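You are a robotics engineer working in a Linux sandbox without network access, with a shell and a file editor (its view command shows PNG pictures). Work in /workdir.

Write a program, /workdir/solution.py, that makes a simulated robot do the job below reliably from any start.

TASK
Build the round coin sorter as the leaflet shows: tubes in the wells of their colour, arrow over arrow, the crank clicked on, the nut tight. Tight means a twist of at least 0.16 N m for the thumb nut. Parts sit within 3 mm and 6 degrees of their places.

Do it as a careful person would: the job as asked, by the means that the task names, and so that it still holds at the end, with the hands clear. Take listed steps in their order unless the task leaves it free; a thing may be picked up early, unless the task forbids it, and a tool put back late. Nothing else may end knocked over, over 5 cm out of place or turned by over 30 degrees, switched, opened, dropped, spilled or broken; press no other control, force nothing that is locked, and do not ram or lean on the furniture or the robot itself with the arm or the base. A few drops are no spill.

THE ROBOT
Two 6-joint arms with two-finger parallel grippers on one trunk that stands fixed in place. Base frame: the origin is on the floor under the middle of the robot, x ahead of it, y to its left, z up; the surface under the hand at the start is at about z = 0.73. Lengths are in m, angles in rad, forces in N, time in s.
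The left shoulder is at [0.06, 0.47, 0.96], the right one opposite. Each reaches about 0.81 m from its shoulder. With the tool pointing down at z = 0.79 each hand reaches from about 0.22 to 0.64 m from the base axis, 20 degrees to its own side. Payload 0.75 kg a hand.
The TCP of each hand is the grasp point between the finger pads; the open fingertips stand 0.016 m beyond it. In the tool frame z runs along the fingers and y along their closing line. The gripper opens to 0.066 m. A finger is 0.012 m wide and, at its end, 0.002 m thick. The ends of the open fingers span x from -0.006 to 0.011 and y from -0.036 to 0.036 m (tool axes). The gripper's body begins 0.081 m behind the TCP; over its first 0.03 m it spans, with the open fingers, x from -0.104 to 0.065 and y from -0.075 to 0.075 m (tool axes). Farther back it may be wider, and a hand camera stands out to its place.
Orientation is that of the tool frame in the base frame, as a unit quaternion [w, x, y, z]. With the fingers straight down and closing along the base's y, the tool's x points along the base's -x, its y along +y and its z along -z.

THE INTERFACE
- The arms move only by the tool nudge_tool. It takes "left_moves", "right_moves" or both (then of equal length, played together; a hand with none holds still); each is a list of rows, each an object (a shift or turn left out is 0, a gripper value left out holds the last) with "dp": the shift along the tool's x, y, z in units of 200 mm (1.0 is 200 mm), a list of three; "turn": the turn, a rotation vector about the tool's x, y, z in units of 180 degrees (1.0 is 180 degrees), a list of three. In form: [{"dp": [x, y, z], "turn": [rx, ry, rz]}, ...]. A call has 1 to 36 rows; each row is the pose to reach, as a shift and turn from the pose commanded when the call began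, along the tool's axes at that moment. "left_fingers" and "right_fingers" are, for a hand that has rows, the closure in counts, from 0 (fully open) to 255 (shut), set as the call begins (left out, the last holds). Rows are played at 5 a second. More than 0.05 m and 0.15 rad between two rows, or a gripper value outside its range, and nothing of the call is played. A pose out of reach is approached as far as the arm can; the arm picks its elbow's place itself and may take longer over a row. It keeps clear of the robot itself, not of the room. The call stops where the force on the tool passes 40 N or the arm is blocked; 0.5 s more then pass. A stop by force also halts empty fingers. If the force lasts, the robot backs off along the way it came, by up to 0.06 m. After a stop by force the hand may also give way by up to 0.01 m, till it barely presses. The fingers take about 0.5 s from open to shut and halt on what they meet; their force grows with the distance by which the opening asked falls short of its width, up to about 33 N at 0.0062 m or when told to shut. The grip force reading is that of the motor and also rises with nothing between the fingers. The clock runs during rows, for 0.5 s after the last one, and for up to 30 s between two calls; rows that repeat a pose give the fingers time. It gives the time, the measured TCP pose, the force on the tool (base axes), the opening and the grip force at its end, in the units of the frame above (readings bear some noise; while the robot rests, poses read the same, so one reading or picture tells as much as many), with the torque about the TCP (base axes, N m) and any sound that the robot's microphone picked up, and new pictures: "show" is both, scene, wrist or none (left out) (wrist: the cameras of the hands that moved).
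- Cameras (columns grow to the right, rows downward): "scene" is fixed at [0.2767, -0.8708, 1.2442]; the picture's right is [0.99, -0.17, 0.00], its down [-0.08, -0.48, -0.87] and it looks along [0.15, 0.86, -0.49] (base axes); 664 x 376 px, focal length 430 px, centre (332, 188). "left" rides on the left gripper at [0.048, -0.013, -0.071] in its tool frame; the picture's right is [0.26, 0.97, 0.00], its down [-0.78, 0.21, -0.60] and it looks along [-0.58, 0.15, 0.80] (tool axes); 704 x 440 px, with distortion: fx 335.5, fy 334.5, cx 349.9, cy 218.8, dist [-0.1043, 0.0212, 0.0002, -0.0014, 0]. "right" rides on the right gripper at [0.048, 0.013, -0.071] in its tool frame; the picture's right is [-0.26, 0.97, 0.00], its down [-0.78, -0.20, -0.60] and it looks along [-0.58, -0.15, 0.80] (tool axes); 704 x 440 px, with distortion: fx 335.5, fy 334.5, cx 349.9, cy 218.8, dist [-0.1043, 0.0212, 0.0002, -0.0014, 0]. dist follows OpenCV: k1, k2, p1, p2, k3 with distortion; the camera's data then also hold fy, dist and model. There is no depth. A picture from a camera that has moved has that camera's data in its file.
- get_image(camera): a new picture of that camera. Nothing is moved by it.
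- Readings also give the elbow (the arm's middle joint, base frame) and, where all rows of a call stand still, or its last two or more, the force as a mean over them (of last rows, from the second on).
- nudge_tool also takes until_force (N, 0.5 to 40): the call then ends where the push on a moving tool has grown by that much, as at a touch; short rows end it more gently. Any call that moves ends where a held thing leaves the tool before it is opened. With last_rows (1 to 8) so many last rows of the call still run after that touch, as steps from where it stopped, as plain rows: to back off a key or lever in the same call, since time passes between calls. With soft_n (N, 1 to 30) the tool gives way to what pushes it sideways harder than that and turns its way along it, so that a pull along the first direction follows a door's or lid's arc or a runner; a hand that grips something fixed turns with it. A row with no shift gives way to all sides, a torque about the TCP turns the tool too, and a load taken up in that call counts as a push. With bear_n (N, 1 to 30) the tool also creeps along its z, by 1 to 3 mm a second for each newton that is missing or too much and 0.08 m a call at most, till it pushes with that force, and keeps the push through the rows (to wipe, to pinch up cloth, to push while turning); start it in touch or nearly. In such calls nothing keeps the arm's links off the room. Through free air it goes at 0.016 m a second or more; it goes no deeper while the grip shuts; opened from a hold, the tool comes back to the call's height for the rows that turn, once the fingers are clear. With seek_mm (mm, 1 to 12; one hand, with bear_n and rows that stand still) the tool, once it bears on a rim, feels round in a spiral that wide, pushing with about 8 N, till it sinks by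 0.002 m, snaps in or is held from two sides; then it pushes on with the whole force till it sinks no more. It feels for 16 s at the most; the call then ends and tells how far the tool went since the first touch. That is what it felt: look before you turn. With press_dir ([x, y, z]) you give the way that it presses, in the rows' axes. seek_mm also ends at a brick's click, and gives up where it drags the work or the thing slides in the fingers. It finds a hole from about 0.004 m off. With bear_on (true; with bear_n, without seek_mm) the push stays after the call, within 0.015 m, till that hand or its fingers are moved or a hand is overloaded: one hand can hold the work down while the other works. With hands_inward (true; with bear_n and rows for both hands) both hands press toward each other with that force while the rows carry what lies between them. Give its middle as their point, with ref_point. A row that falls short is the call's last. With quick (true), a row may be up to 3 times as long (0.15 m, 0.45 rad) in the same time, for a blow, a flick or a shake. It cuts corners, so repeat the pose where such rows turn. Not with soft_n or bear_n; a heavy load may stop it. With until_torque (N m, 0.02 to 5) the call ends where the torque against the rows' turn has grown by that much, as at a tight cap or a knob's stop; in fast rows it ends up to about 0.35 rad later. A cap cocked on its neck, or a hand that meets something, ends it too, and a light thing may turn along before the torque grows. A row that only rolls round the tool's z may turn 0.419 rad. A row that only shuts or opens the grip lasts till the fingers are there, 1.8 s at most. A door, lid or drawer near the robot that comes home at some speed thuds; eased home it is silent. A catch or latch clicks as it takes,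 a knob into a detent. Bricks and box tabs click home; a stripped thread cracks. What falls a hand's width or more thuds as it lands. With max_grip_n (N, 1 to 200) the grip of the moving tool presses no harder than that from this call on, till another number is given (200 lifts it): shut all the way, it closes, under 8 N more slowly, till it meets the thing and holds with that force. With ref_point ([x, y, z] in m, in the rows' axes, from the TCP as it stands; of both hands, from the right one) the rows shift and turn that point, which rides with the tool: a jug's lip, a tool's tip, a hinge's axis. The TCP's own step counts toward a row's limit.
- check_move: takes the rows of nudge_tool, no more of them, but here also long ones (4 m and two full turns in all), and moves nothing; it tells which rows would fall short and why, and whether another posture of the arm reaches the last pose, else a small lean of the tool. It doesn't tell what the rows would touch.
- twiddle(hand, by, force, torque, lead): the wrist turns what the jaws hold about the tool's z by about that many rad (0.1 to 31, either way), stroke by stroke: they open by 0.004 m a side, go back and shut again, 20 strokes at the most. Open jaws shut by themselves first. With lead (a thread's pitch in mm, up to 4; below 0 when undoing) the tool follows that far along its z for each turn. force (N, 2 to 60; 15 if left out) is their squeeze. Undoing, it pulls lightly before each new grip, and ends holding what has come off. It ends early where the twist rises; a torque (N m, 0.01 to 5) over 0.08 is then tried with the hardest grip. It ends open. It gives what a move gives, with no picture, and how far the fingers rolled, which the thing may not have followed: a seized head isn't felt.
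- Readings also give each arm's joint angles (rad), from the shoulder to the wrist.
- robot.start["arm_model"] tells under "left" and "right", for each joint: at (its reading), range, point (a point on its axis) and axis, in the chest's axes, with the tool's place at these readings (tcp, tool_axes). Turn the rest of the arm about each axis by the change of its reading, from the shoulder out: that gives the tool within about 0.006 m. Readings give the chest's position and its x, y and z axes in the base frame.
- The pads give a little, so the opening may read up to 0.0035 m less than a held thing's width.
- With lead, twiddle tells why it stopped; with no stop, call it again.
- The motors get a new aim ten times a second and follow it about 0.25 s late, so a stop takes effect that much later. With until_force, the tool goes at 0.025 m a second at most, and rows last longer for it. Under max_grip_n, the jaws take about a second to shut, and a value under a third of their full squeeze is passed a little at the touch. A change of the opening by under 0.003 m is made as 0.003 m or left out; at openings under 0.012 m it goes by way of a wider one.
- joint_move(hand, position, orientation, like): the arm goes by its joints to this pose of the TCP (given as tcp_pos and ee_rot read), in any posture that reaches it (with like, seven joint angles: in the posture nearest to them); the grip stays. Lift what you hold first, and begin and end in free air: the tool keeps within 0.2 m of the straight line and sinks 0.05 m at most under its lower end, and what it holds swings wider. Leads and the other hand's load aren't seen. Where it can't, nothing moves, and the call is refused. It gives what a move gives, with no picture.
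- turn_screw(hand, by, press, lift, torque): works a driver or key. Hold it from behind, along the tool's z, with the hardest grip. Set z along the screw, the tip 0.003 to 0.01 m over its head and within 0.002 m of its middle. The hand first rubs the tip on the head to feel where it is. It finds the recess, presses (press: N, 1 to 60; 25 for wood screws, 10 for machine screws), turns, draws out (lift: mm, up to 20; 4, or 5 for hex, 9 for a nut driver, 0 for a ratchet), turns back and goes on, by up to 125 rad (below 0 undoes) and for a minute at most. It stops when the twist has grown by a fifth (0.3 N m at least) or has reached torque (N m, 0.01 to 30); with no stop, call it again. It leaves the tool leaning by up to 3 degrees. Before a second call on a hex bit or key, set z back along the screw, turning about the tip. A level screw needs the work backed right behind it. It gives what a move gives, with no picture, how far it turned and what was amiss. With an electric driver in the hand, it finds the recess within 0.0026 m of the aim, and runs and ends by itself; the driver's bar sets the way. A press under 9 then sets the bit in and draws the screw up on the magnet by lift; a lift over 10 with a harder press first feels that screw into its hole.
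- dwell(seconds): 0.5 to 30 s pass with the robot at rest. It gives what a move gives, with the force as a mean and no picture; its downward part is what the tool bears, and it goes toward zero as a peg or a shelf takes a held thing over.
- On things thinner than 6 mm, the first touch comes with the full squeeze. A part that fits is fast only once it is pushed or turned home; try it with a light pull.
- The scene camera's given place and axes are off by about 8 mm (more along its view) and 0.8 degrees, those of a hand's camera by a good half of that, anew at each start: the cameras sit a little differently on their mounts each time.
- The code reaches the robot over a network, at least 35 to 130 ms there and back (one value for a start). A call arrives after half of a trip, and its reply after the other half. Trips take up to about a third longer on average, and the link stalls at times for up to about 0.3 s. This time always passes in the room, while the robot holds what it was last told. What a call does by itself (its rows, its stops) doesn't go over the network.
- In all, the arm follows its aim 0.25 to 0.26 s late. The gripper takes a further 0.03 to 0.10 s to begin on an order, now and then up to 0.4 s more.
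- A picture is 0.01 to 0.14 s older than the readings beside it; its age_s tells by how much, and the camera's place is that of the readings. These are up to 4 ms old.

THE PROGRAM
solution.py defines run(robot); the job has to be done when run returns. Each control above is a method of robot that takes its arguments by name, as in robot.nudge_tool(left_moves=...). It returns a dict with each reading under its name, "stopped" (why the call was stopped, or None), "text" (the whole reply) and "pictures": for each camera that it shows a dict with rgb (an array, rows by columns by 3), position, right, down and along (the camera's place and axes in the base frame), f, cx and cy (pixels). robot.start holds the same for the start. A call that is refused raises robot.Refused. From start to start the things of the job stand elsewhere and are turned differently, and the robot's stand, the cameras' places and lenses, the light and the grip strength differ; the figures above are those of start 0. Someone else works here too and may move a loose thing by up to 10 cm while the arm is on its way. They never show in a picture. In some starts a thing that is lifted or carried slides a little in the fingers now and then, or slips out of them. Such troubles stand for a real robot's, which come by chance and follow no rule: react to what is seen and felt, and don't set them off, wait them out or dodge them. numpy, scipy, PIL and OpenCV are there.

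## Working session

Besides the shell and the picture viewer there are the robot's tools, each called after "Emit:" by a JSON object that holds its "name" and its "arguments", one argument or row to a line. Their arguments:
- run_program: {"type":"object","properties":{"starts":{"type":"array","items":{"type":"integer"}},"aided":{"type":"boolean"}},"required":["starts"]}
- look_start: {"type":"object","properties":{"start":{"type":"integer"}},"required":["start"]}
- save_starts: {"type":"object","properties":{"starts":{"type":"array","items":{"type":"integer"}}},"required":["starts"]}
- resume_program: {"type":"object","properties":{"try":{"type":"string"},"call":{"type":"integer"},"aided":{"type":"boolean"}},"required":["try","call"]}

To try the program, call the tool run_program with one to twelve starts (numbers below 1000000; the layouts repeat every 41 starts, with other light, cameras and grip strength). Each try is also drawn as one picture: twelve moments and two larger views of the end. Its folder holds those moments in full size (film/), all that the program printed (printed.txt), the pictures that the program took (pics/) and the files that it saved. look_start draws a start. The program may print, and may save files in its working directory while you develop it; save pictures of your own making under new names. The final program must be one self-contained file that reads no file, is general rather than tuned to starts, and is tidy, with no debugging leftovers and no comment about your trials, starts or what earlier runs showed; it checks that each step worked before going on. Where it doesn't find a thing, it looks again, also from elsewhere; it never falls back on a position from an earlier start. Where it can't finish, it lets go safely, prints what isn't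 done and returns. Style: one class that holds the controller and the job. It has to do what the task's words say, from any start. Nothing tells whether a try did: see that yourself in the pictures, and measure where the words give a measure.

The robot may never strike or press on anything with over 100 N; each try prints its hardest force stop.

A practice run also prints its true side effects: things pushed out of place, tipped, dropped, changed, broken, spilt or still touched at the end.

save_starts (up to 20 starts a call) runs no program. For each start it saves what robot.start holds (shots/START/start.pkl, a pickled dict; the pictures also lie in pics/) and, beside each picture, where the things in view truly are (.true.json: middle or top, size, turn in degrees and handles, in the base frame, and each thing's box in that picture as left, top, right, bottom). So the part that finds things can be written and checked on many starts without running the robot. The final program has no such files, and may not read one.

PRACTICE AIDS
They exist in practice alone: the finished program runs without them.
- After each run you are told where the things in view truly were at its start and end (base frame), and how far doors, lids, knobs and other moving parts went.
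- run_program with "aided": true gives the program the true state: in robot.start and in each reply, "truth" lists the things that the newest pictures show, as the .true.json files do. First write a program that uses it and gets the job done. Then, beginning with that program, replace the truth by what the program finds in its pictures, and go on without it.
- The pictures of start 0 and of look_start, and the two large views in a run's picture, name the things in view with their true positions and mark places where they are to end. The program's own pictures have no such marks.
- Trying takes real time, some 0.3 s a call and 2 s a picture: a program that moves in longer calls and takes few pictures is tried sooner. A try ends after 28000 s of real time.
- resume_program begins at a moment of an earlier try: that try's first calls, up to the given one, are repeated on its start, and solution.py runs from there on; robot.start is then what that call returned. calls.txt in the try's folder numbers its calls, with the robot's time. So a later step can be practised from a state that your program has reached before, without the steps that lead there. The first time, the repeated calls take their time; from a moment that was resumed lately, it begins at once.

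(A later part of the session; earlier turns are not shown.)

View /workdir/v/m.png

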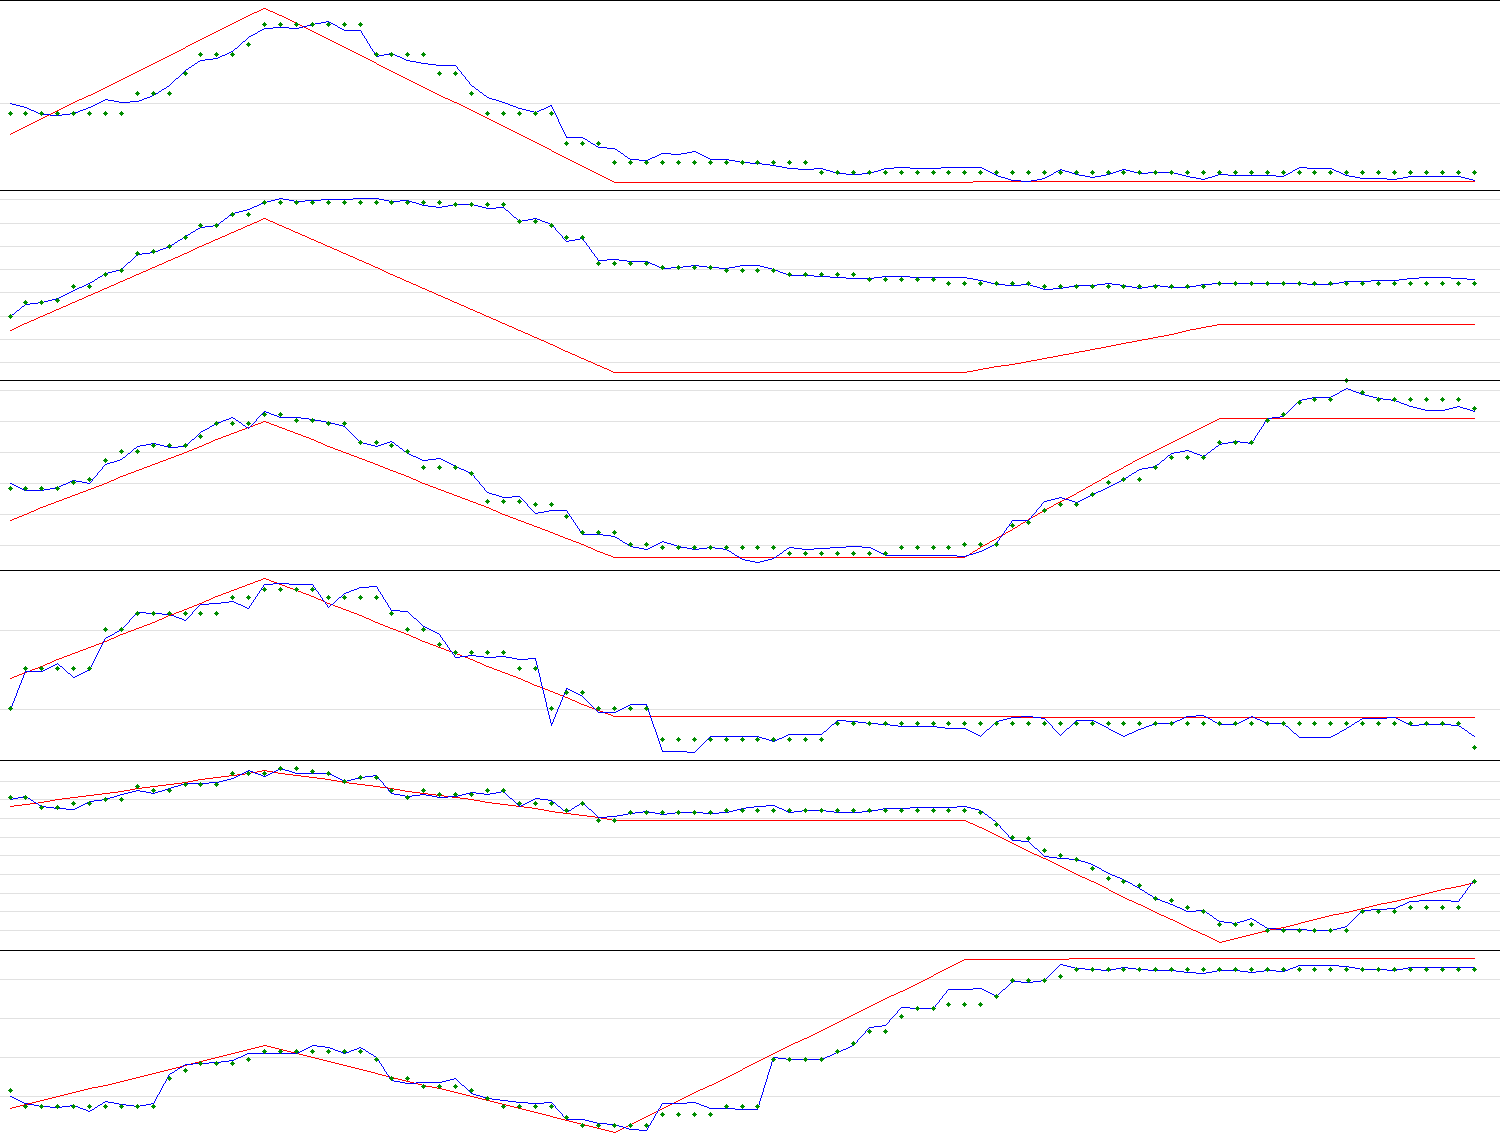

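```bash
cd /workdir && ls && wc -l src/*.py && cat mk.py && cat src/a_geom.py
```

```text
ba1.pkl
ba1.py
ba2.pkl
ba2.py
ba3.py
err1.py
exp1.py
exp2.py
fing.py
kin.py
lib.py
lib0.py
mk.py
mont.py
pics
runs
sh.py
shots
solution.py
src
start0
t1.py
t2.py
t3.py
v
vis0.py
z0.py
  241 src/a_geom.py
  232 src/b_vision.py
  114 src/c_arm.py
  483 src/d_job.py
   82 src/dev.py
 1152 total
"""mk.py 'script body' [verbose] [checkpoint file, call]  -> solution.py (dev build)"""
import sys,textwrap
src=''.join(open('/workdir/src/%s.py'%f).read() for f in('a_geom','b_vision','c_arm','d_job','dev'))
st=open(sys.argv[3],'rb').read() if len(sys.argv)>3 else None
src+='VERBOSE=%s\nCALL0=%s\nSTATE=%r\ndef script(b):\n%s\n'%(sys.argv[2] if len(sys.argv)>2 else 0,sys.argv[4] if st else 0,st,textwrap.indent(sys.argv[1],'    '))
compile(src,'s','exec');open('/workdir/solution.py','w').write(src)
"""Build the round coin sorter with two soft arms and their hand cameras.

Each arm first calibrates itself by looking at the sorter's base from several sides. The base is
pulled to where both arms reach it. Then every part is found by its outline and colour, picked up,
measured in the fingers, lowered into its place and inspected there.

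Poses are 4 x 4 matrices, lengths are in m; only the drawings of the parts are in mm.
"""
from types import SimpleNamespace as Record

import cv2
import numpy as np
from scipy.optimize import least_squares
from scipy.spatial.transform import Rotation

MM = 1e-3
DEG = np.pi / 180
UP = np.array([0.0, 0.0, 1.0])


# ---------------------------------------------------------------- poses

def turn(vector):
    return cv2.Rodrigues(np.asarray(vector, float))[0]


def frame(position=(0, 0, 0), rotation=np.eye(3)):
    pose = np.eye(4)
    pose[:3, :3], pose[:3, 3] = rotation, position
    return pose


def upright(position, yaw=0.0):
    return frame(position, turn(UP * yaw))


def inverse(pose):
    return frame(-pose[:3, :3].T @ pose[:3, 3], pose[:3, :3].T)


def carry(pose, points):
    return np.asarray(points) @ pose[:3, :3].T + pose[:3, 3]


def raised(pose, height):
    return frame(UP * height) @ pose


def moved(pose, step):
    """The pose shifted by step[:3] and turned about its own origin by step[3:], in outer axes."""
    return frame(pose[:3, 3] + step[:3], turn(step[3:]) @ pose[:3, :3])


def step_between(start, end):
    rotation = Rotation.from_matrix(end[:3, :3] @ start[:3, :3].T)
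    return np.r_[end[:3, 3] - start[:3, 3], rotation.as_rotvec()]


def yaw_of(pose):
    return np.arctan2(pose[1, 0], pose[0, 0])


def lean_of(pose):
    return np.arccos(np.clip(pose[2, 2], -1, 1))


def wrap(angle, period=2 * np.pi):
    return (angle + period / 2) % period - period / 2


def polar(radius, degrees):
    return radius * np.cos(degrees * DEG), radius * np.sin(degrees * DEG)


def pointing_down(yaw, tilt, lean=0.0):
    """Tool axes with the fingers tilted from straight down toward the heading `yaw`."""
    return turn(UP * yaw) @ turn([0, -tilt, 0]) @ turn([lean, 0, 0]) @ np.diag([-1.0, 1, -1])


# ---------------------------------------------------------------- drawings of the parts

def arc(x, y, z, radius, start=0, end=360):
    """Samples of an edge: each row holds a point and the edge's direction there."""
    count = int(np.clip(radius * 3, 12, 90) * (end - start) / 360) + 1
    c, s = polar(1, start + (np.arange(count) + 0.5) * (end - start) / count)
    return np.c_[x + radius * c, y + radius * s, np.full(count, z), -s, c, np.zeros(count)]


def line(start, end, spacing=3.0):
    span = np.subtract(end, start)
    length = np.linalg.norm(span)
    along = np.linspace(0.18, 0.82, max(3, int(0.64 * length / spacing)))
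    return np.c_[start + along[:, None] * span, np.tile(span / length, (len(along), 1))]


def outline(corners, z, spacing=3.0):
    points = [(x, y, z) for x, y in corners]
    return np.vstack([line(a, b, spacing) for a, b in zip(points, points[1:] + points[:1])])


def cylinder(x, y, radius, low, high, holes=(), outlined=False):
    """An upright solid with round holes; `outlined` if its two sides show as edges."""
    return Record(centre=np.array([x, y]) * MM, radius=radius * MM, low=low * MM, high=high * MM,
                  holes=np.reshape(holes, (-1, 3)) * MM, outlined=outlined)


def shape(edges, solids, colour, painted, period, **handling):
    """A part: its edges, the upright cylinders it is made of, and points that show its colour.

    `period` is the turn after which it looks the same (0 for a round part).
    """
    edges = np.vstack(edges) * [MM, MM, MM, 1, 1, 1]
    return Record(edges=edges, solids=solids, colour=np.array(colour, float),
                  painted=np.vstack(painted)[:, :3] * MM, period=period * DEG,
                  height=max(s.high for s in solids), **handling)


def seat(x, y, z):
    return frame(np.array([x, y, z]) * MM)


def axial_grips(height):
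    """Ways to take a round part: the point between the pads, and the hand's heading."""
    return [(np.array([0, 0, height]) * MM, yaw * DEG) for yaw in range(-180, 180, 10)]


# name: direction of its well on the base, the coin's diameter, colour; in the leaflet's order
TUBES = {
    'purple tube': (-22.5, 23.43, (135, 70, 170)), 'green tube': (292.5, 21.4, (85, 155, 60)),
    'orange tube': (247.5, 20.3, (235, 125, 40)), 'blue tube': (202.5, 18.0, (55, 105, 190)),
    'yellow tube': (157.5, 28.4, (235, 195, 35)), 'teal tube': (112.5, 27.3, (50, 155, 145)),
    'red tube': (67.5, 25.9, (200, 55, 45)), 'white tube': (22.5, 24.5, (215, 210, 205))}
PILLARS = {'first pillar': -45, 'second pillar': 45, 'third pillar': 225, 'fourth pillar': 135}
WELLS = [(*polar(52, angle), coin / 2) for angle, coin, _ in TUBES.values()]
CORNERS = (45, 135, 225, 315)


def draw_base():
    edges = [arc(x, y, 0, coin + 3.65) for x, y, coin in WELLS]
    edges += [arc(*polar(88, a), 0, 4.3) for a in CORNERS]
    label = np.array([(4.55, 9.07), (-4.55, 9.07), (-4.55, -9.07), (4.55, -9.07)])
    edges += [outline(label + (1.5 * x, 1.5 * y), 0, 2.2) for x, y, _ in WELLS]
    edges += [outline([(-93.35, 0), (-79.9, -8.3), (-79.9, 8.3)], 0, 1.8),
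              outline([(90, 90), (-95, 90), (-95, -90), (90, -90)], 0, 6)]
    webs = [(np.array([*polar(48, a), 2]) * MM, (a + flip) * DEG)
            for a in (0, 225, 270, 315) for flip in (0, 180)]
    solids = [cylinder(0, 0, 82, -22, 0, [(x, y, coin + 3.65) for x, y, coin in WELLS])]
    solids += [cylinder(*polar(88, a), 28, -22, 0) for a in CORNERS]
    return shape(edges, solids, (72, 74, 78),
                 [arc(0, 0, 0, 20), [(*polar(73, a), 0, 0, 0, 0) for a in CORNERS]], 360,
                 grips=webs, width=14 * MM, seat=seat(0, 0, 0))


def draw_tube(angle, coin, colour):
    inner, outer = coin / 2 + 0.1, coin / 2 + 3.1
    return shape([arc(0, 0, 75, inner), arc(0, 0, 75, outer), arc(0, 0, 3, outer)],
                 [cylinder(0, 0, outer, 3, 75, [(0, 0, inner)], True)], colour,
                 [arc(0, 0, 75, inner + 1.5)[::3]], 0, grips=axial_grips(66), width=2 * outer * MM,
                 seat=seat(*polar(52, angle), -12), entry=12 * MM)


def draw_pillar(angle):
    return shape([arc(0, 0, 78, 7), arc(0, 0, 14, 7), arc(0, 0, 92, 2.5)],
                 [cylinder(0, 0, 4, 0, 14), cylinder(0, 0, 7, 14, 78, (), True),
                  cylinder(0, 0, 4, 78, 90, (), True)],
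                 (190, 170, 160), [[(0, 0, z) for z in range(35, 90, 8)]], 0,
                 grips=axial_grips(66), width=14 * MM, seat=seat(*polar(88, angle), -14),
                 entry=14 * MM)


def draw_ears():
    edges = [arc(*polar(88, a), 4, 4.95) for a in CORNERS]
    edges += [arc(*polar(88, a), 4, 10.8, a - 90, a + 90) for a in CORNERS]
    solids = [cylinder(*polar(r, a), 10.8, 0, 4, [(*polar(88, a), 4.95)])
              for a in CORNERS for r in (80, 88)]
    return edges, solids


def draw_plate():
    edges, solids = draw_ears()
    edges += [arc(x, y, 4, coin + rim) for x, y, coin in WELLS for rim in (0, 3.5)]
    edges += [arc(0, 0, 4, 74, a + 14, a + 76) for a in (45, 225, 315)]
    edges += [outline([(-88, 0), (-74.5, -9), (-74.5, 9)], 4, 2),
              arc(0, 0, 4, 7), arc(0, 0, 49, 7), arc(0, 0, 64.5, 3)]
    solids += [cylinder(0, 0, 74, 0, 4, WELLS), cylinder(-78, 0, 9, 0, 4),
               cylinder(0, 0, 7, 4, 49, (), True), cylinder(0, 0, 3, 49, 64.5, (), True)]
    return shape(edges, solids, (215, 212, 205), [arc(0, 0, 4, 24)[::6]], 360,
                 grips=axial_grips(28), width=14 * MM, seat=seat(0, 0, 64), entry=14 * MM)


def draw_ring():
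    edges, solids = draw_ears()
    edges += [arc(0, 0, 24, 72), arc(0, 0, 24, 68.9), arc(0, 0, 0, 68.9)]
    solids += [cylinder(0, 0, 72, 0, 24, [(0, 0, 68.9)], True)]
    wall = [(np.array([*polar(70.45, a + off), 13]) * MM, (a + off + side) * DEG)
            for a in (0, 90, 180, 270) for off in (-15, 0, 15) for side in (-90, 90)]
    return shape(edges, solids, (55, 56, 60), [arc(0, 0, 23, 70.45)[::6]], 90,
                 grips=wall, width=3 * MM, seat=seat(0, 0, 68), entry=10 * MM)


def draw_wheel():
    notches = range(30, 390, 60)
    edges = [arc(*polar(54.8, a), 3, 15.26, a + 63, a + 297) for a in notches]
    edges += [arc(0, 0, 3, 65.75, a + 15, a + 45) for a in notches]
    edges += [arc(0, 0, 26, 12.4), arc(0, 0, 26, 7.4)]
    solids = [cylinder(0, 0, 65.75, 0, 3, [(*polar(54.8, a), 15.26) for a in notches]),
              cylinder(0, 0, 13.9, 3, 25, [(0, 0, 7.4)], True)]
    return shape(edges, solids, (230, 115, 55), [arc(0, 0, 3, 30)[::6]], 60,
                 grips=axial_grips(14), width=27.8 * MM, seat=seat(0, 0, 68), entry=45 * MM)


def draw_crank():
    edges = [arc(0, 0, 16, 18), arc(0, 0, 16, 7.6), arc(0, 0, 0, 18, -60, 240),
             arc(0, -60, 35.7, 10), arc(0, -60, 18, 10), arc(0, -60, 40.8, 7)]
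    edges += [line((x, -14, 14.4), (x, -56, 14.4)) for x in (-7.7, 7.7)]
    solids = [cylinder(0, 0, 18, 0, 16, [(0, 0, 7.6)], True), cylinder(0, -60, 10, 18, 37, (), True)]
    arm = [cylinder(0, -y, 7.7, 8, 14.4) for y in range(22, 64, 8)]
    return shape(edges, solids + arm, (210, 55, 50), [arc(0, -60, 40, 4)[::2]], 360,
                 grips=axial_grips(9), width=36 * MM, seat=seat(0, 0, 94), entry=19 * MM)


def draw_collar():
    return shape([arc(0, 0, 10, 12), arc(0, 0, 10, 7.5), arc(0, 0, 0, 12)],
                 [cylinder(0, 0, 12, 0, 10, [(0, 0, 7.5)], True)], (220, 218, 212),
                 [arc(0, 0, 10, 9.7)[::3]], 0, grips=axial_grips(9), width=24 * MM,
                 seat=seat(0, 0, 110), entry=3 * MM)


def draw_nut():
    return shape([arc(0, 0, 14, 13.8), arc(0, 0, 14, 3.25), arc(0, 0, 0, 13.8)],
                 [cylinder(0, 0, 13.8, 0, 14, [(0, 0, 3.25)], True)], (205, 165, 60),
                 [arc(0, 0, 14, 8.5)[::3]], 0, grips=axial_grips(9), width=27.4 * MM,
                 seat=seat(0, 0, 120), entry=8.5 * MM)


SHAPES = {'base': draw_base(),
          **{name: draw_tube(*data) for name, data in TUBES.items()},
          **{name: draw_pillar(angle) for name, angle in PILLARS.items()},
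          'gauge plate': draw_plate(), 'hopper ring': draw_ring(), 'coin wheel': draw_wheel(),
          'crank': draw_crank(), 'collar': draw_collar(), 'thumb nut': draw_nut()}
PARTS = list(SHAPES)[1:]
```

```bash
cd /workdir && cat src/b_vision.py src/c_arm.py
```

```text
# ---------------------------------------------------------------- vision

# Convex pieces that cover a finger, in tool axes and mm; y counts outward from its pad.
FINGER_HULLS = (
    [(8, 0, 16), (8, 2, 16), (-2, 0, 16), (-2, 2, 16), (15, 18, -20), (-10, 18, -20),
     (20, 4, -65), (-17, 4, -65), (20, 30, -50), (-17, 30, -65)],
    [(x, y, z) for y in (5, 27)
     for x, z in ((15, -25), (24, -39), (28.5, -48), (29, -54), (25, -68), (-10, -68))])


def camera_pose(picture):
    axes = np.array([picture['right'], picture['down'], picture['along']]).T
    return frame(picture['position'], Rotation.from_matrix(axes).as_matrix())


def pixels(view, points):
    """Where points given in the camera's axes show in the picture."""
    depth = np.maximum(points[..., 2], 1e-3)
    x, y = points[..., 0] / depth, points[..., 1] / depth
    r2 = np.minimum(x * x + y * y, 4)
    fx, fy, cx, cy, k1, k2, p1, p2, k3 = view.lens
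    gain = 1 + r2 * (k1 + r2 * (k2 + r2 * k3))
    return np.stack([(x * gain + 2 * p1 * x * y + p2 * (r2 + 2 * x * x)) * fx + cx,
                     (y * gain + p1 * (r2 + 2 * y * y) + 2 * p2 * x * y) * fy + cy], -1)


def sample(image, uv, mode=cv2.INTER_LINEAR):
    rows = np.ascontiguousarray(uv, np.float32).reshape(len(uv), -1, 2)
    values = [cv2.remap(image, rows[i:i + 30000], None, mode) for i in range(0, len(rows), 30000)]
    return np.concatenate(values).reshape(uv.shape[:-1] + image.shape[2:])


def make_view(picture, tool, mount, opening, gains, margin):
    """A picture with its camera's pose, and the part of it that the fingers leave free."""
    image = cv2.GaussianBlur(picture['rgb'].astype(np.float32), (0, 0), 0.7) * np.float32(gains)
    lens = [picture['f'], picture['fy'], picture['cx'] - 0.5, picture['cy'] - 0.5, *picture['dist']]
    view = Record(image=image, lens=[float(v) for v in lens], tool=tool, camera=tool @ mount,
                  fields={})
    free = np.zeros(image.shape[:2], np.uint8)
    free[2:-2, 2:-2] = 1
    for side in (-1, 1):
        for hull in FINGER_HULLS:
            corners = (np.array(hull) * MM + [0, opening / 2, 0]) * [1, side, 1]
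            points = np.linspace(corners[:, None], corners[None], 5).reshape(-1, 3)
            points = carry(inverse(mount), points)
            points = points[points[:, 2] > 0.3 * np.hypot(points[:, 0], points[:, 1])]
            hull = cv2.convexHull(pixels(view, points).astype(np.int32))
            cv2.fillConvexPoly(free, hull, 0)
            cv2.polylines(free, [hull], True, 0, 2 * margin)
    view.free = free
    return view


def edge_field(view, blur):
    """The directions of the picture's edges (as doubled angles), spread over `blur` pixels."""
    if blur not in view.fields:
        root = 16 * np.sqrt(view.image + 8)
        gx, gy = cv2.Sobel(root, -1, 1, 0) / 8, cv2.Sobel(root, -1, 0, 1) / 8
        field = np.dstack([(gx * gx - gy * gy).sum(2), 2 * (gx * gy).sum(2)])
        field *= (view.free / (np.linalg.norm(field, axis=2) + 40))[..., None]
        view.fields[blur] = cv2.GaussianBlur(field, (0, 0), blur)
    return view.fields[blur]


def hidden_by(solid, points, eye, margin):
    """Which points the cylinder, grown by `margin`, hides from the eye (all in its own axes)."""
    ray, start = eye - points, points[:, :2] - solid.centre
    a = (ray[:, :2] ** 2).sum(1) + 1e-12
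    b = (start * ray[:, :2]).sum(1)
    chord = np.sqrt(np.maximum(b * b - a * ((start ** 2).sum(1) - (solid.radius + margin) ** 2), 0))
    levels = np.sort((np.array([[solid.low + 0.2 * MM], [solid.high - 0.2 * MM]]) - points[:, 2])
                     / (ray[:, 2] + 1e-12), axis=0)
    enter = np.maximum(np.maximum((-b - chord) / a, levels[0]), 0)
    leave = np.minimum(np.minimum((-b + chord) / a, levels[1]), 1)
    hidden = leave > enter
    for *centre, radius in solid.holes:
        ends = points[:, :2] + np.stack([enter, leave])[..., None] * ray[:, :2]
        hidden &= np.linalg.norm(ends - centre, axis=2).max(0) > radius - margin
    return hidden


def contour(view, things, others=()):
    """The edges of things, given as (shape, pose), that neither they nor the others hide."""
    eye, samples, owners = view.camera[:3, 3], [], []
    for index, (form, pose) in enumerate(things):
        edges = [form.edges]
        for solid in form.solids:
            if solid.outlined:
                x, y = carry(inverse(pose), eye)[:2] - solid.centre
                spread = np.arccos(min(solid.radius / (np.hypot(x, y) + 1e-9), 1))
                for angle in np.arctan2(y, x) + np.array([-spread, spread]):
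                    foot = solid.centre + polar(solid.radius, angle / DEG)
                    if spread > 0.1:
                        edges.append(line((*foot, solid.low), (*foot, solid.high), 2.5 * MM))
        edges = np.vstack(edges)
        samples.append(np.c_[carry(pose, edges[:, :3]), edges[:, 3:] @ pose[:3, :3].T])
        owners.append(np.full(len(edges), index))
    samples, owners = np.vstack(samples), np.concatenate(owners)
    keep = np.ones(len(samples), bool)
    for index, (form, pose) in enumerate([*things, *others]):
        points, local_eye = carry(inverse(pose), samples[:, :3]), carry(inverse(pose), eye)
        margin = np.where(owners == index, -0.3 * MM, 0.8 * MM)
        for solid in form.solids:
            keep[keep] = ~hidden_by(solid, points[keep], local_eye, margin[keep])
    return samples[keep]


def trace(view, samples, placings):
    """Pixels and unit normals of edge samples under each of a stack of placings."""
    to_camera = (inverse(view.camera) @ placings).astype(samples.dtype)
    axes = to_camera[:, :3, :3].transpose(0, 2, 1)
    points = samples[:, :3] @ axes + to_camera[:, None, :3, 3]
    uv = pixels(view, points)
    along = pixels(view, points + 0.3 * MM * (samples[:, 3:] @ axes)) - uv
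    along /= np.hypot(along[..., :1], along[..., 1:]) + 1e-9
    return uv, np.stack([along[..., 1], -along[..., 0]], -1)


def colour_match(view, form, poses):
    """How well, from 0 to 1, the picture has the part's colour where each pose would put it."""
    to_camera = inverse(view.camera) @ poses
    uv = pixels(view, form.painted @ to_camera[:, :3, :3].transpose(0, 2, 1)
                + to_camera[:, None, :3, 3])
    free = sample(view.free, uv, cv2.INTER_NEAREST)
    seen, wanted = sample(view.image, uv) + 6, form.colour + 6
    hue = np.linalg.norm(seen / seen.sum(-1, keepdims=True) - wanted / wanted.sum(), axis=-1)
    light = np.log(seen.sum(-1) / wanted.sum())
    likeness = np.exp(-0.5 * (hue / 0.1) ** 2 - 0.5 * (light / 0.8) ** 2)
    return (likeness * free).sum(1) / np.maximum(free.sum(1), 0.25 * free.shape[1])


def best_poses(view, form, poses, spacing, count, others=()):
    """The few well separated poses of a stack under which the part's edges fit the picture best."""
    middle = poses[len(poses) // 2]
    samples = contour(view, [(form, middle)], others)
    if len(samples) < 8:
        return []
    samples = samples[np.linspace(0, len(samples) - 1, min(len(samples), 120)).astype(int)]
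    distance = np.linalg.norm(samples[:, :3] - view.camera[:3, 3], axis=1).mean()
    field = edge_field(view, round(float(np.clip(0.5 * spacing * view.lens[0] / distance, 1, 5))))
    scores = []
    for chunk in np.array_split(poses, len(poses) // 4000 + 1):
        uv, normal = trace(view, samples.astype(np.float32), chunk @ inverse(middle))
        nx, ny, edge = normal[..., 0], normal[..., 1], sample(field, uv)
        seen = sample(view.free, uv, cv2.INTER_NEAREST).sum(1)
        agreement = edge[..., 0] * (nx * nx - ny * ny) + edge[..., 1] * 2 * nx * ny
        scores.append(agreement.sum(1) / np.sqrt(np.maximum(seen, 10)))
    scores, best = np.concatenate(scores), []
    while len(best) < count and scores.max() > 0:
        best.append(poses[scores.argmax()])
        scores[np.linalg.norm(poses[:, :3, 3] - best[-1][:3, 3], axis=1) < 2.5 * spacing] = 0
    return best


def nearest_edges(view, uv, normal, reach):
    """How far along each normal the picture has an edge, and whether it has one at all."""
    steps = np.arange(-reach - 1, reach + 1.01, 0.5)
    path = uv[:, None] + steps[:, None] * normal[:, None]
    sideways = normal[:, None, ::-1] * [1, -1]
    left, mid, right = (sample(view.image, path + k * sideways) for k in (-1, 0, 1))
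    profile = (left + mid + right) / 3
    slope = np.linalg.norm(profile[:, 2:] - profile[:, :-2], axis=2)
    before, here, after = slope[:, :-2], slope[:, 1:-1], slope[:, 2:]
    across = np.linalg.norm(right - left, axis=2)[:, 2:-2] / 2
    peak = (here >= before) & (here > after) & (here > 1.7 * across) & (here > 2.5)
    peak &= sample(view.free, path[:, 2:-2], cv2.INTER_NEAREST) > 0
    merit = peak * np.sqrt(here) * np.exp(-0.5 * (steps[2:-2] / reach) ** 2)
    pick = (np.arange(len(uv)), merit.argmax(1))
    a, b, c = before[pick], here[pick], after[pick]
    return steps[2:-2][pick[1]] + 0.25 * (a - c) / np.minimum(a - 2 * b + c, -1e-6), peak[pick]


def fit(view, things, spread, others=(), reaches=(6, 4, 3, 2, 2), pivot=None):
    """Move things as one body until their edges lie on the picture's.

    `spread` tells how far they may plausibly shift, and turn about the pivot (six values). The
    result holds that step, the first thing's pose, the number of edge samples in view, and the
    share of them that the picture confirms.
    """
    first = things[0][1]
    origin = frame(first[:3, 3] if pivot is None else pivot)
    total, prior = np.zeros(6), np.diag(1 / np.square(spread))
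    result = Record(step=total, pose=first, seen=0, share=0.0, whole=0.0)
    for reach in reaches:
        pose = moved(origin, total)
        shift = pose @ inverse(origin)
        samples = contour(view, [(form, shift @ at) for form, at in things], others)
        if len(samples) < 8:
            break
        probes = [moved(origin, total + 1e-5 * e) @ inverse(pose) for e in np.eye(7, 6, -1)]
        uv, normal = trace(view, samples, np.array(probes))
        seen = sample(view.free, uv[0], cv2.INTER_NEAREST) > 0
        if seen.sum() < 8:
            break
        uv, normal = uv[:, seen], normal[0, seen]
        offset, found = nearest_edges(view, uv[0], normal, reach)
        jacobian = ((uv[1:] - uv[0]) * normal).sum(2).T / 1e-5
        step = np.zeros(6)
        for _ in range(6):
            miss = (offset - jacobian @ step) / max(0.5, reach / 3)
            weighted = jacobian.T * found / (1 + miss ** 2) ** 2 / 0.5 ** 2
            step = np.linalg.solve(weighted @ jacobian + prior, weighted @ offset - prior @ total)
        total = total + step
        confirmed = found & (np.abs(offset - jacobian @ step) < 0.9)
        result = Record(step=total, pose=moved(origin, total) @ inverse(origin) @ first,
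                        seen=int(seen.sum()), share=confirmed.mean(), whole=seen.mean())
    return result


def sightings(view, form, centre, radius, yaws, spread, others=(), count=3):
    """Fits of a part that stands upright near `centre`, the most convincing first."""
    spacing = 3 * MM if radius > 30 * MM else 1.5 * MM
    x, y = np.mgrid[-radius:radius + 1e-6:spacing, -radius:radius + 1e-6:spacing].reshape(2, -1)
    spots = centre + np.c_[x, y, 0 * x]
    if form.period:
        spots, yaws = np.tile(spots, (len(yaws), 1)), np.repeat(yaws, len(spots))
    else:
        toward = view.camera[:3, 3] - spots
        yaws = np.arctan2(toward[:, 1], toward[:, 0])
    poses = np.tile(np.eye(4), (len(spots), 1, 1))
    poses[:, :3, 3] = spots
    poses[:, 0, 0] = poses[:, 1, 1] = np.cos(yaws)
    poses[:, 1, 0], poses[:, 0, 1] = np.sin(yaws), -np.sin(yaws)
    poses = poses[colour_match(view, form, poses) > 0.3]
    fits = []
    for pose in best_poses(view, form, poses, spacing, count, others) if len(poses) else ():
        found = fit(view, [(form, pose)], spread, others, (8, 6, 4, 3, 2, 2))
        found.colour = colour_match(view, form, found.pose[None])[0]
        fits.append(found)
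    return sorted(fits, key=lambda f: -f.share * np.sqrt(f.seen * f.colour))


# ---------------------------------------------------------------- arms

JOINTS = [0, 1, 3, 4, 5, 6]   # the readings that belong to real joints
HAND_LENGTH = 0.2             # from the wrist's centre to the TCP
REACH = 0.586                 # from the shoulder to the wrist's centre, the elbow still bent

# An arm's calibration: joint offsets, the camera's shift and turn on its mount, the sag of four
# joints per metre of lever, and the shift of the whole arm. These are their plausible sizes.
CALIBRATION_SPREAD = np.r_[0.02, 0.02, 0.02, [0.06] * 3, [0.004] * 3, [0.006] * 3, [0.015] * 4,
                           0.004, 0.004, 0.006]


def make_arm(side, start):
    model, chest = start['arm_model'][side], np.array(start['chest position'])
    axes = np.array(model['axis'])[JOINTS]
    tool = frame(chest + model['tcp'],
                 Rotation.from_matrix(np.transpose(model['tool_axes'])).as_matrix())
    points, zero = chest + np.array(model['point'])[JOINTS], np.array(model['at'])[JOINTS]
    return Record(side=side, axes=axes / np.linalg.norm(axes, axis=1)[:, None], points=points,
                  zero=zero, tool=tool, shoulder=points[1], calibration=np.zeros(19),
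                  mount=inverse(tool) @ camera_pose(start['pictures'][side]),
                  joints=zero, command=None, friction=np.zeros((2, 6)), gains=np.ones(3),
                  calibrated=False, held=None, grip=None)


def forward(arm, joints):
    """The tool's pose as the robot reckons it, and its Jacobian."""
    pose, axes, points = np.eye(4), [], []
    for axis, point, angle in zip(arm.axes, arm.points, joints - arm.zero):
        axes.append(pose[:3, :3] @ axis)
        points.append(carry(pose, point))
        rotation = turn(axis * angle)
        pose = pose @ frame(point - rotation @ point, rotation)
    pose = pose @ arm.tool
    return pose, np.vstack([np.cross(axes, pose[:3, 3] - points).T, np.transpose(axes)])


def true_forward(arm, joints, calibration=None):
    """Where the tool really is at these joint readings, and its Jacobian."""
    c = arm.calibration if calibration is None else calibration
    sag = forward(arm, joints)[1][2] * np.r_[0, c[12:16], 0]
    pose, jacobian = forward(arm, joints + c[:6] + sag)
    return frame(c[16:]) @ pose, jacobian


def true_mount(arm, calibration=None):
    return moved(arm.mount, (arm.calibration if calibration is None else calibration)[6:12])


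def solve_joints(arm, model, pose, joints):
    """Joint angles near the given ones at which `model` puts the tool at the pose."""
    for _ in range(25):
        now, jacobian = model(arm, joints)
        step = np.linalg.solve(jacobian.T @ jacobian + 1e-7 * np.eye(6),
                               jacobian.T @ step_between(now, pose))
        joints = joints + step / max(1, np.abs(step).max() / 0.4)
        if np.abs(step).max() < 1e-5:
            break
    return joints


def stretch(arm, pose):
    return np.linalg.norm(carry(pose, [0, 0, -HAND_LENGTH]) - arm.shoulder)


def within_reach(arm, pose, pivot=None):
    """The pose, tilted about the pivot (else the TCP) as far as it takes for the arm to reach it."""
    pivot = pose[:3, 3] if pivot is None else pivot
    axis = np.cross(pivot - arm.shoulder, UP)
    axis /= np.linalg.norm(axis)
    for _ in range(40):
        excess = stretch(arm, pose) - REACH
        if excess < 1e-4:
            break
        pose = frame(pivot, turn(axis * min(excess / 0.3, 0.05))) @ frame(-pivot) @ pose
    return pose


def heading(arm, point):
    return np.arctan2(point[1] - arm.shoulder[1], point[0] - arm.shoulder[0])


def lead(arm, joints, direction):
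    """By how much each joint's command must lead it to overcome weight and friction."""
    weight = forward(arm, joints)[1][2] * [0, 0.048, 0.02, 0, 0.01, 0]
    friction = np.array([3.2, 7, 5.5, 2.5, 6, 4]) * 1e-3 + 0.6 * np.abs(weight)
    return weight + direction * friction + np.where(direction > 0, *arm.friction)


def hand_points(opening):
    """Points on the surface of the fingers, the gripper's body and the camera, in tool axes."""
    points = []
    for depth in (0, 4, 8, 12, 16, 22, 28, 36):
        far, near, thick = -1.5 - 0.36 * depth, 8.4 + 0.2 * depth, 2.5 + 0.44 * depth
        points += [(x, side * (opening / MM / 2 + y), 16 - depth) for side in (-1, 1)
                   for x, y in ((far, 0), (near, 0), (near, thick), (3, thick), (far, 2.5))]
    points += [(x, y, -81) for x in range(-104, 66, 24) for y in range(-75, 76, 25)]
    points += [(x, y, z) for x, z in ((66, -57), (48, -70)) for y in range(-36, 37, 8)]
    return np.array(points) * MM


def clearance(points, things):
    """The least distance of each set of points from things given as (shape, pose)."""
    least = np.full(points.shape[:-2], 0.1)
    for form, pose in things:
        local = carry(inverse(pose), points)
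        for solid in form.solids:
            radial = np.linalg.norm(local[..., :2] - solid.centre, axis=-1) - solid.radius
            for *centre, radius in solid.holes:
                radial = np.maximum(radial, radius - np.linalg.norm(local[..., :2] - centre, axis=-1))
            least = np.minimum(least, np.maximum(radial, local[..., 2] - solid.high).min(-1))
    return least
```

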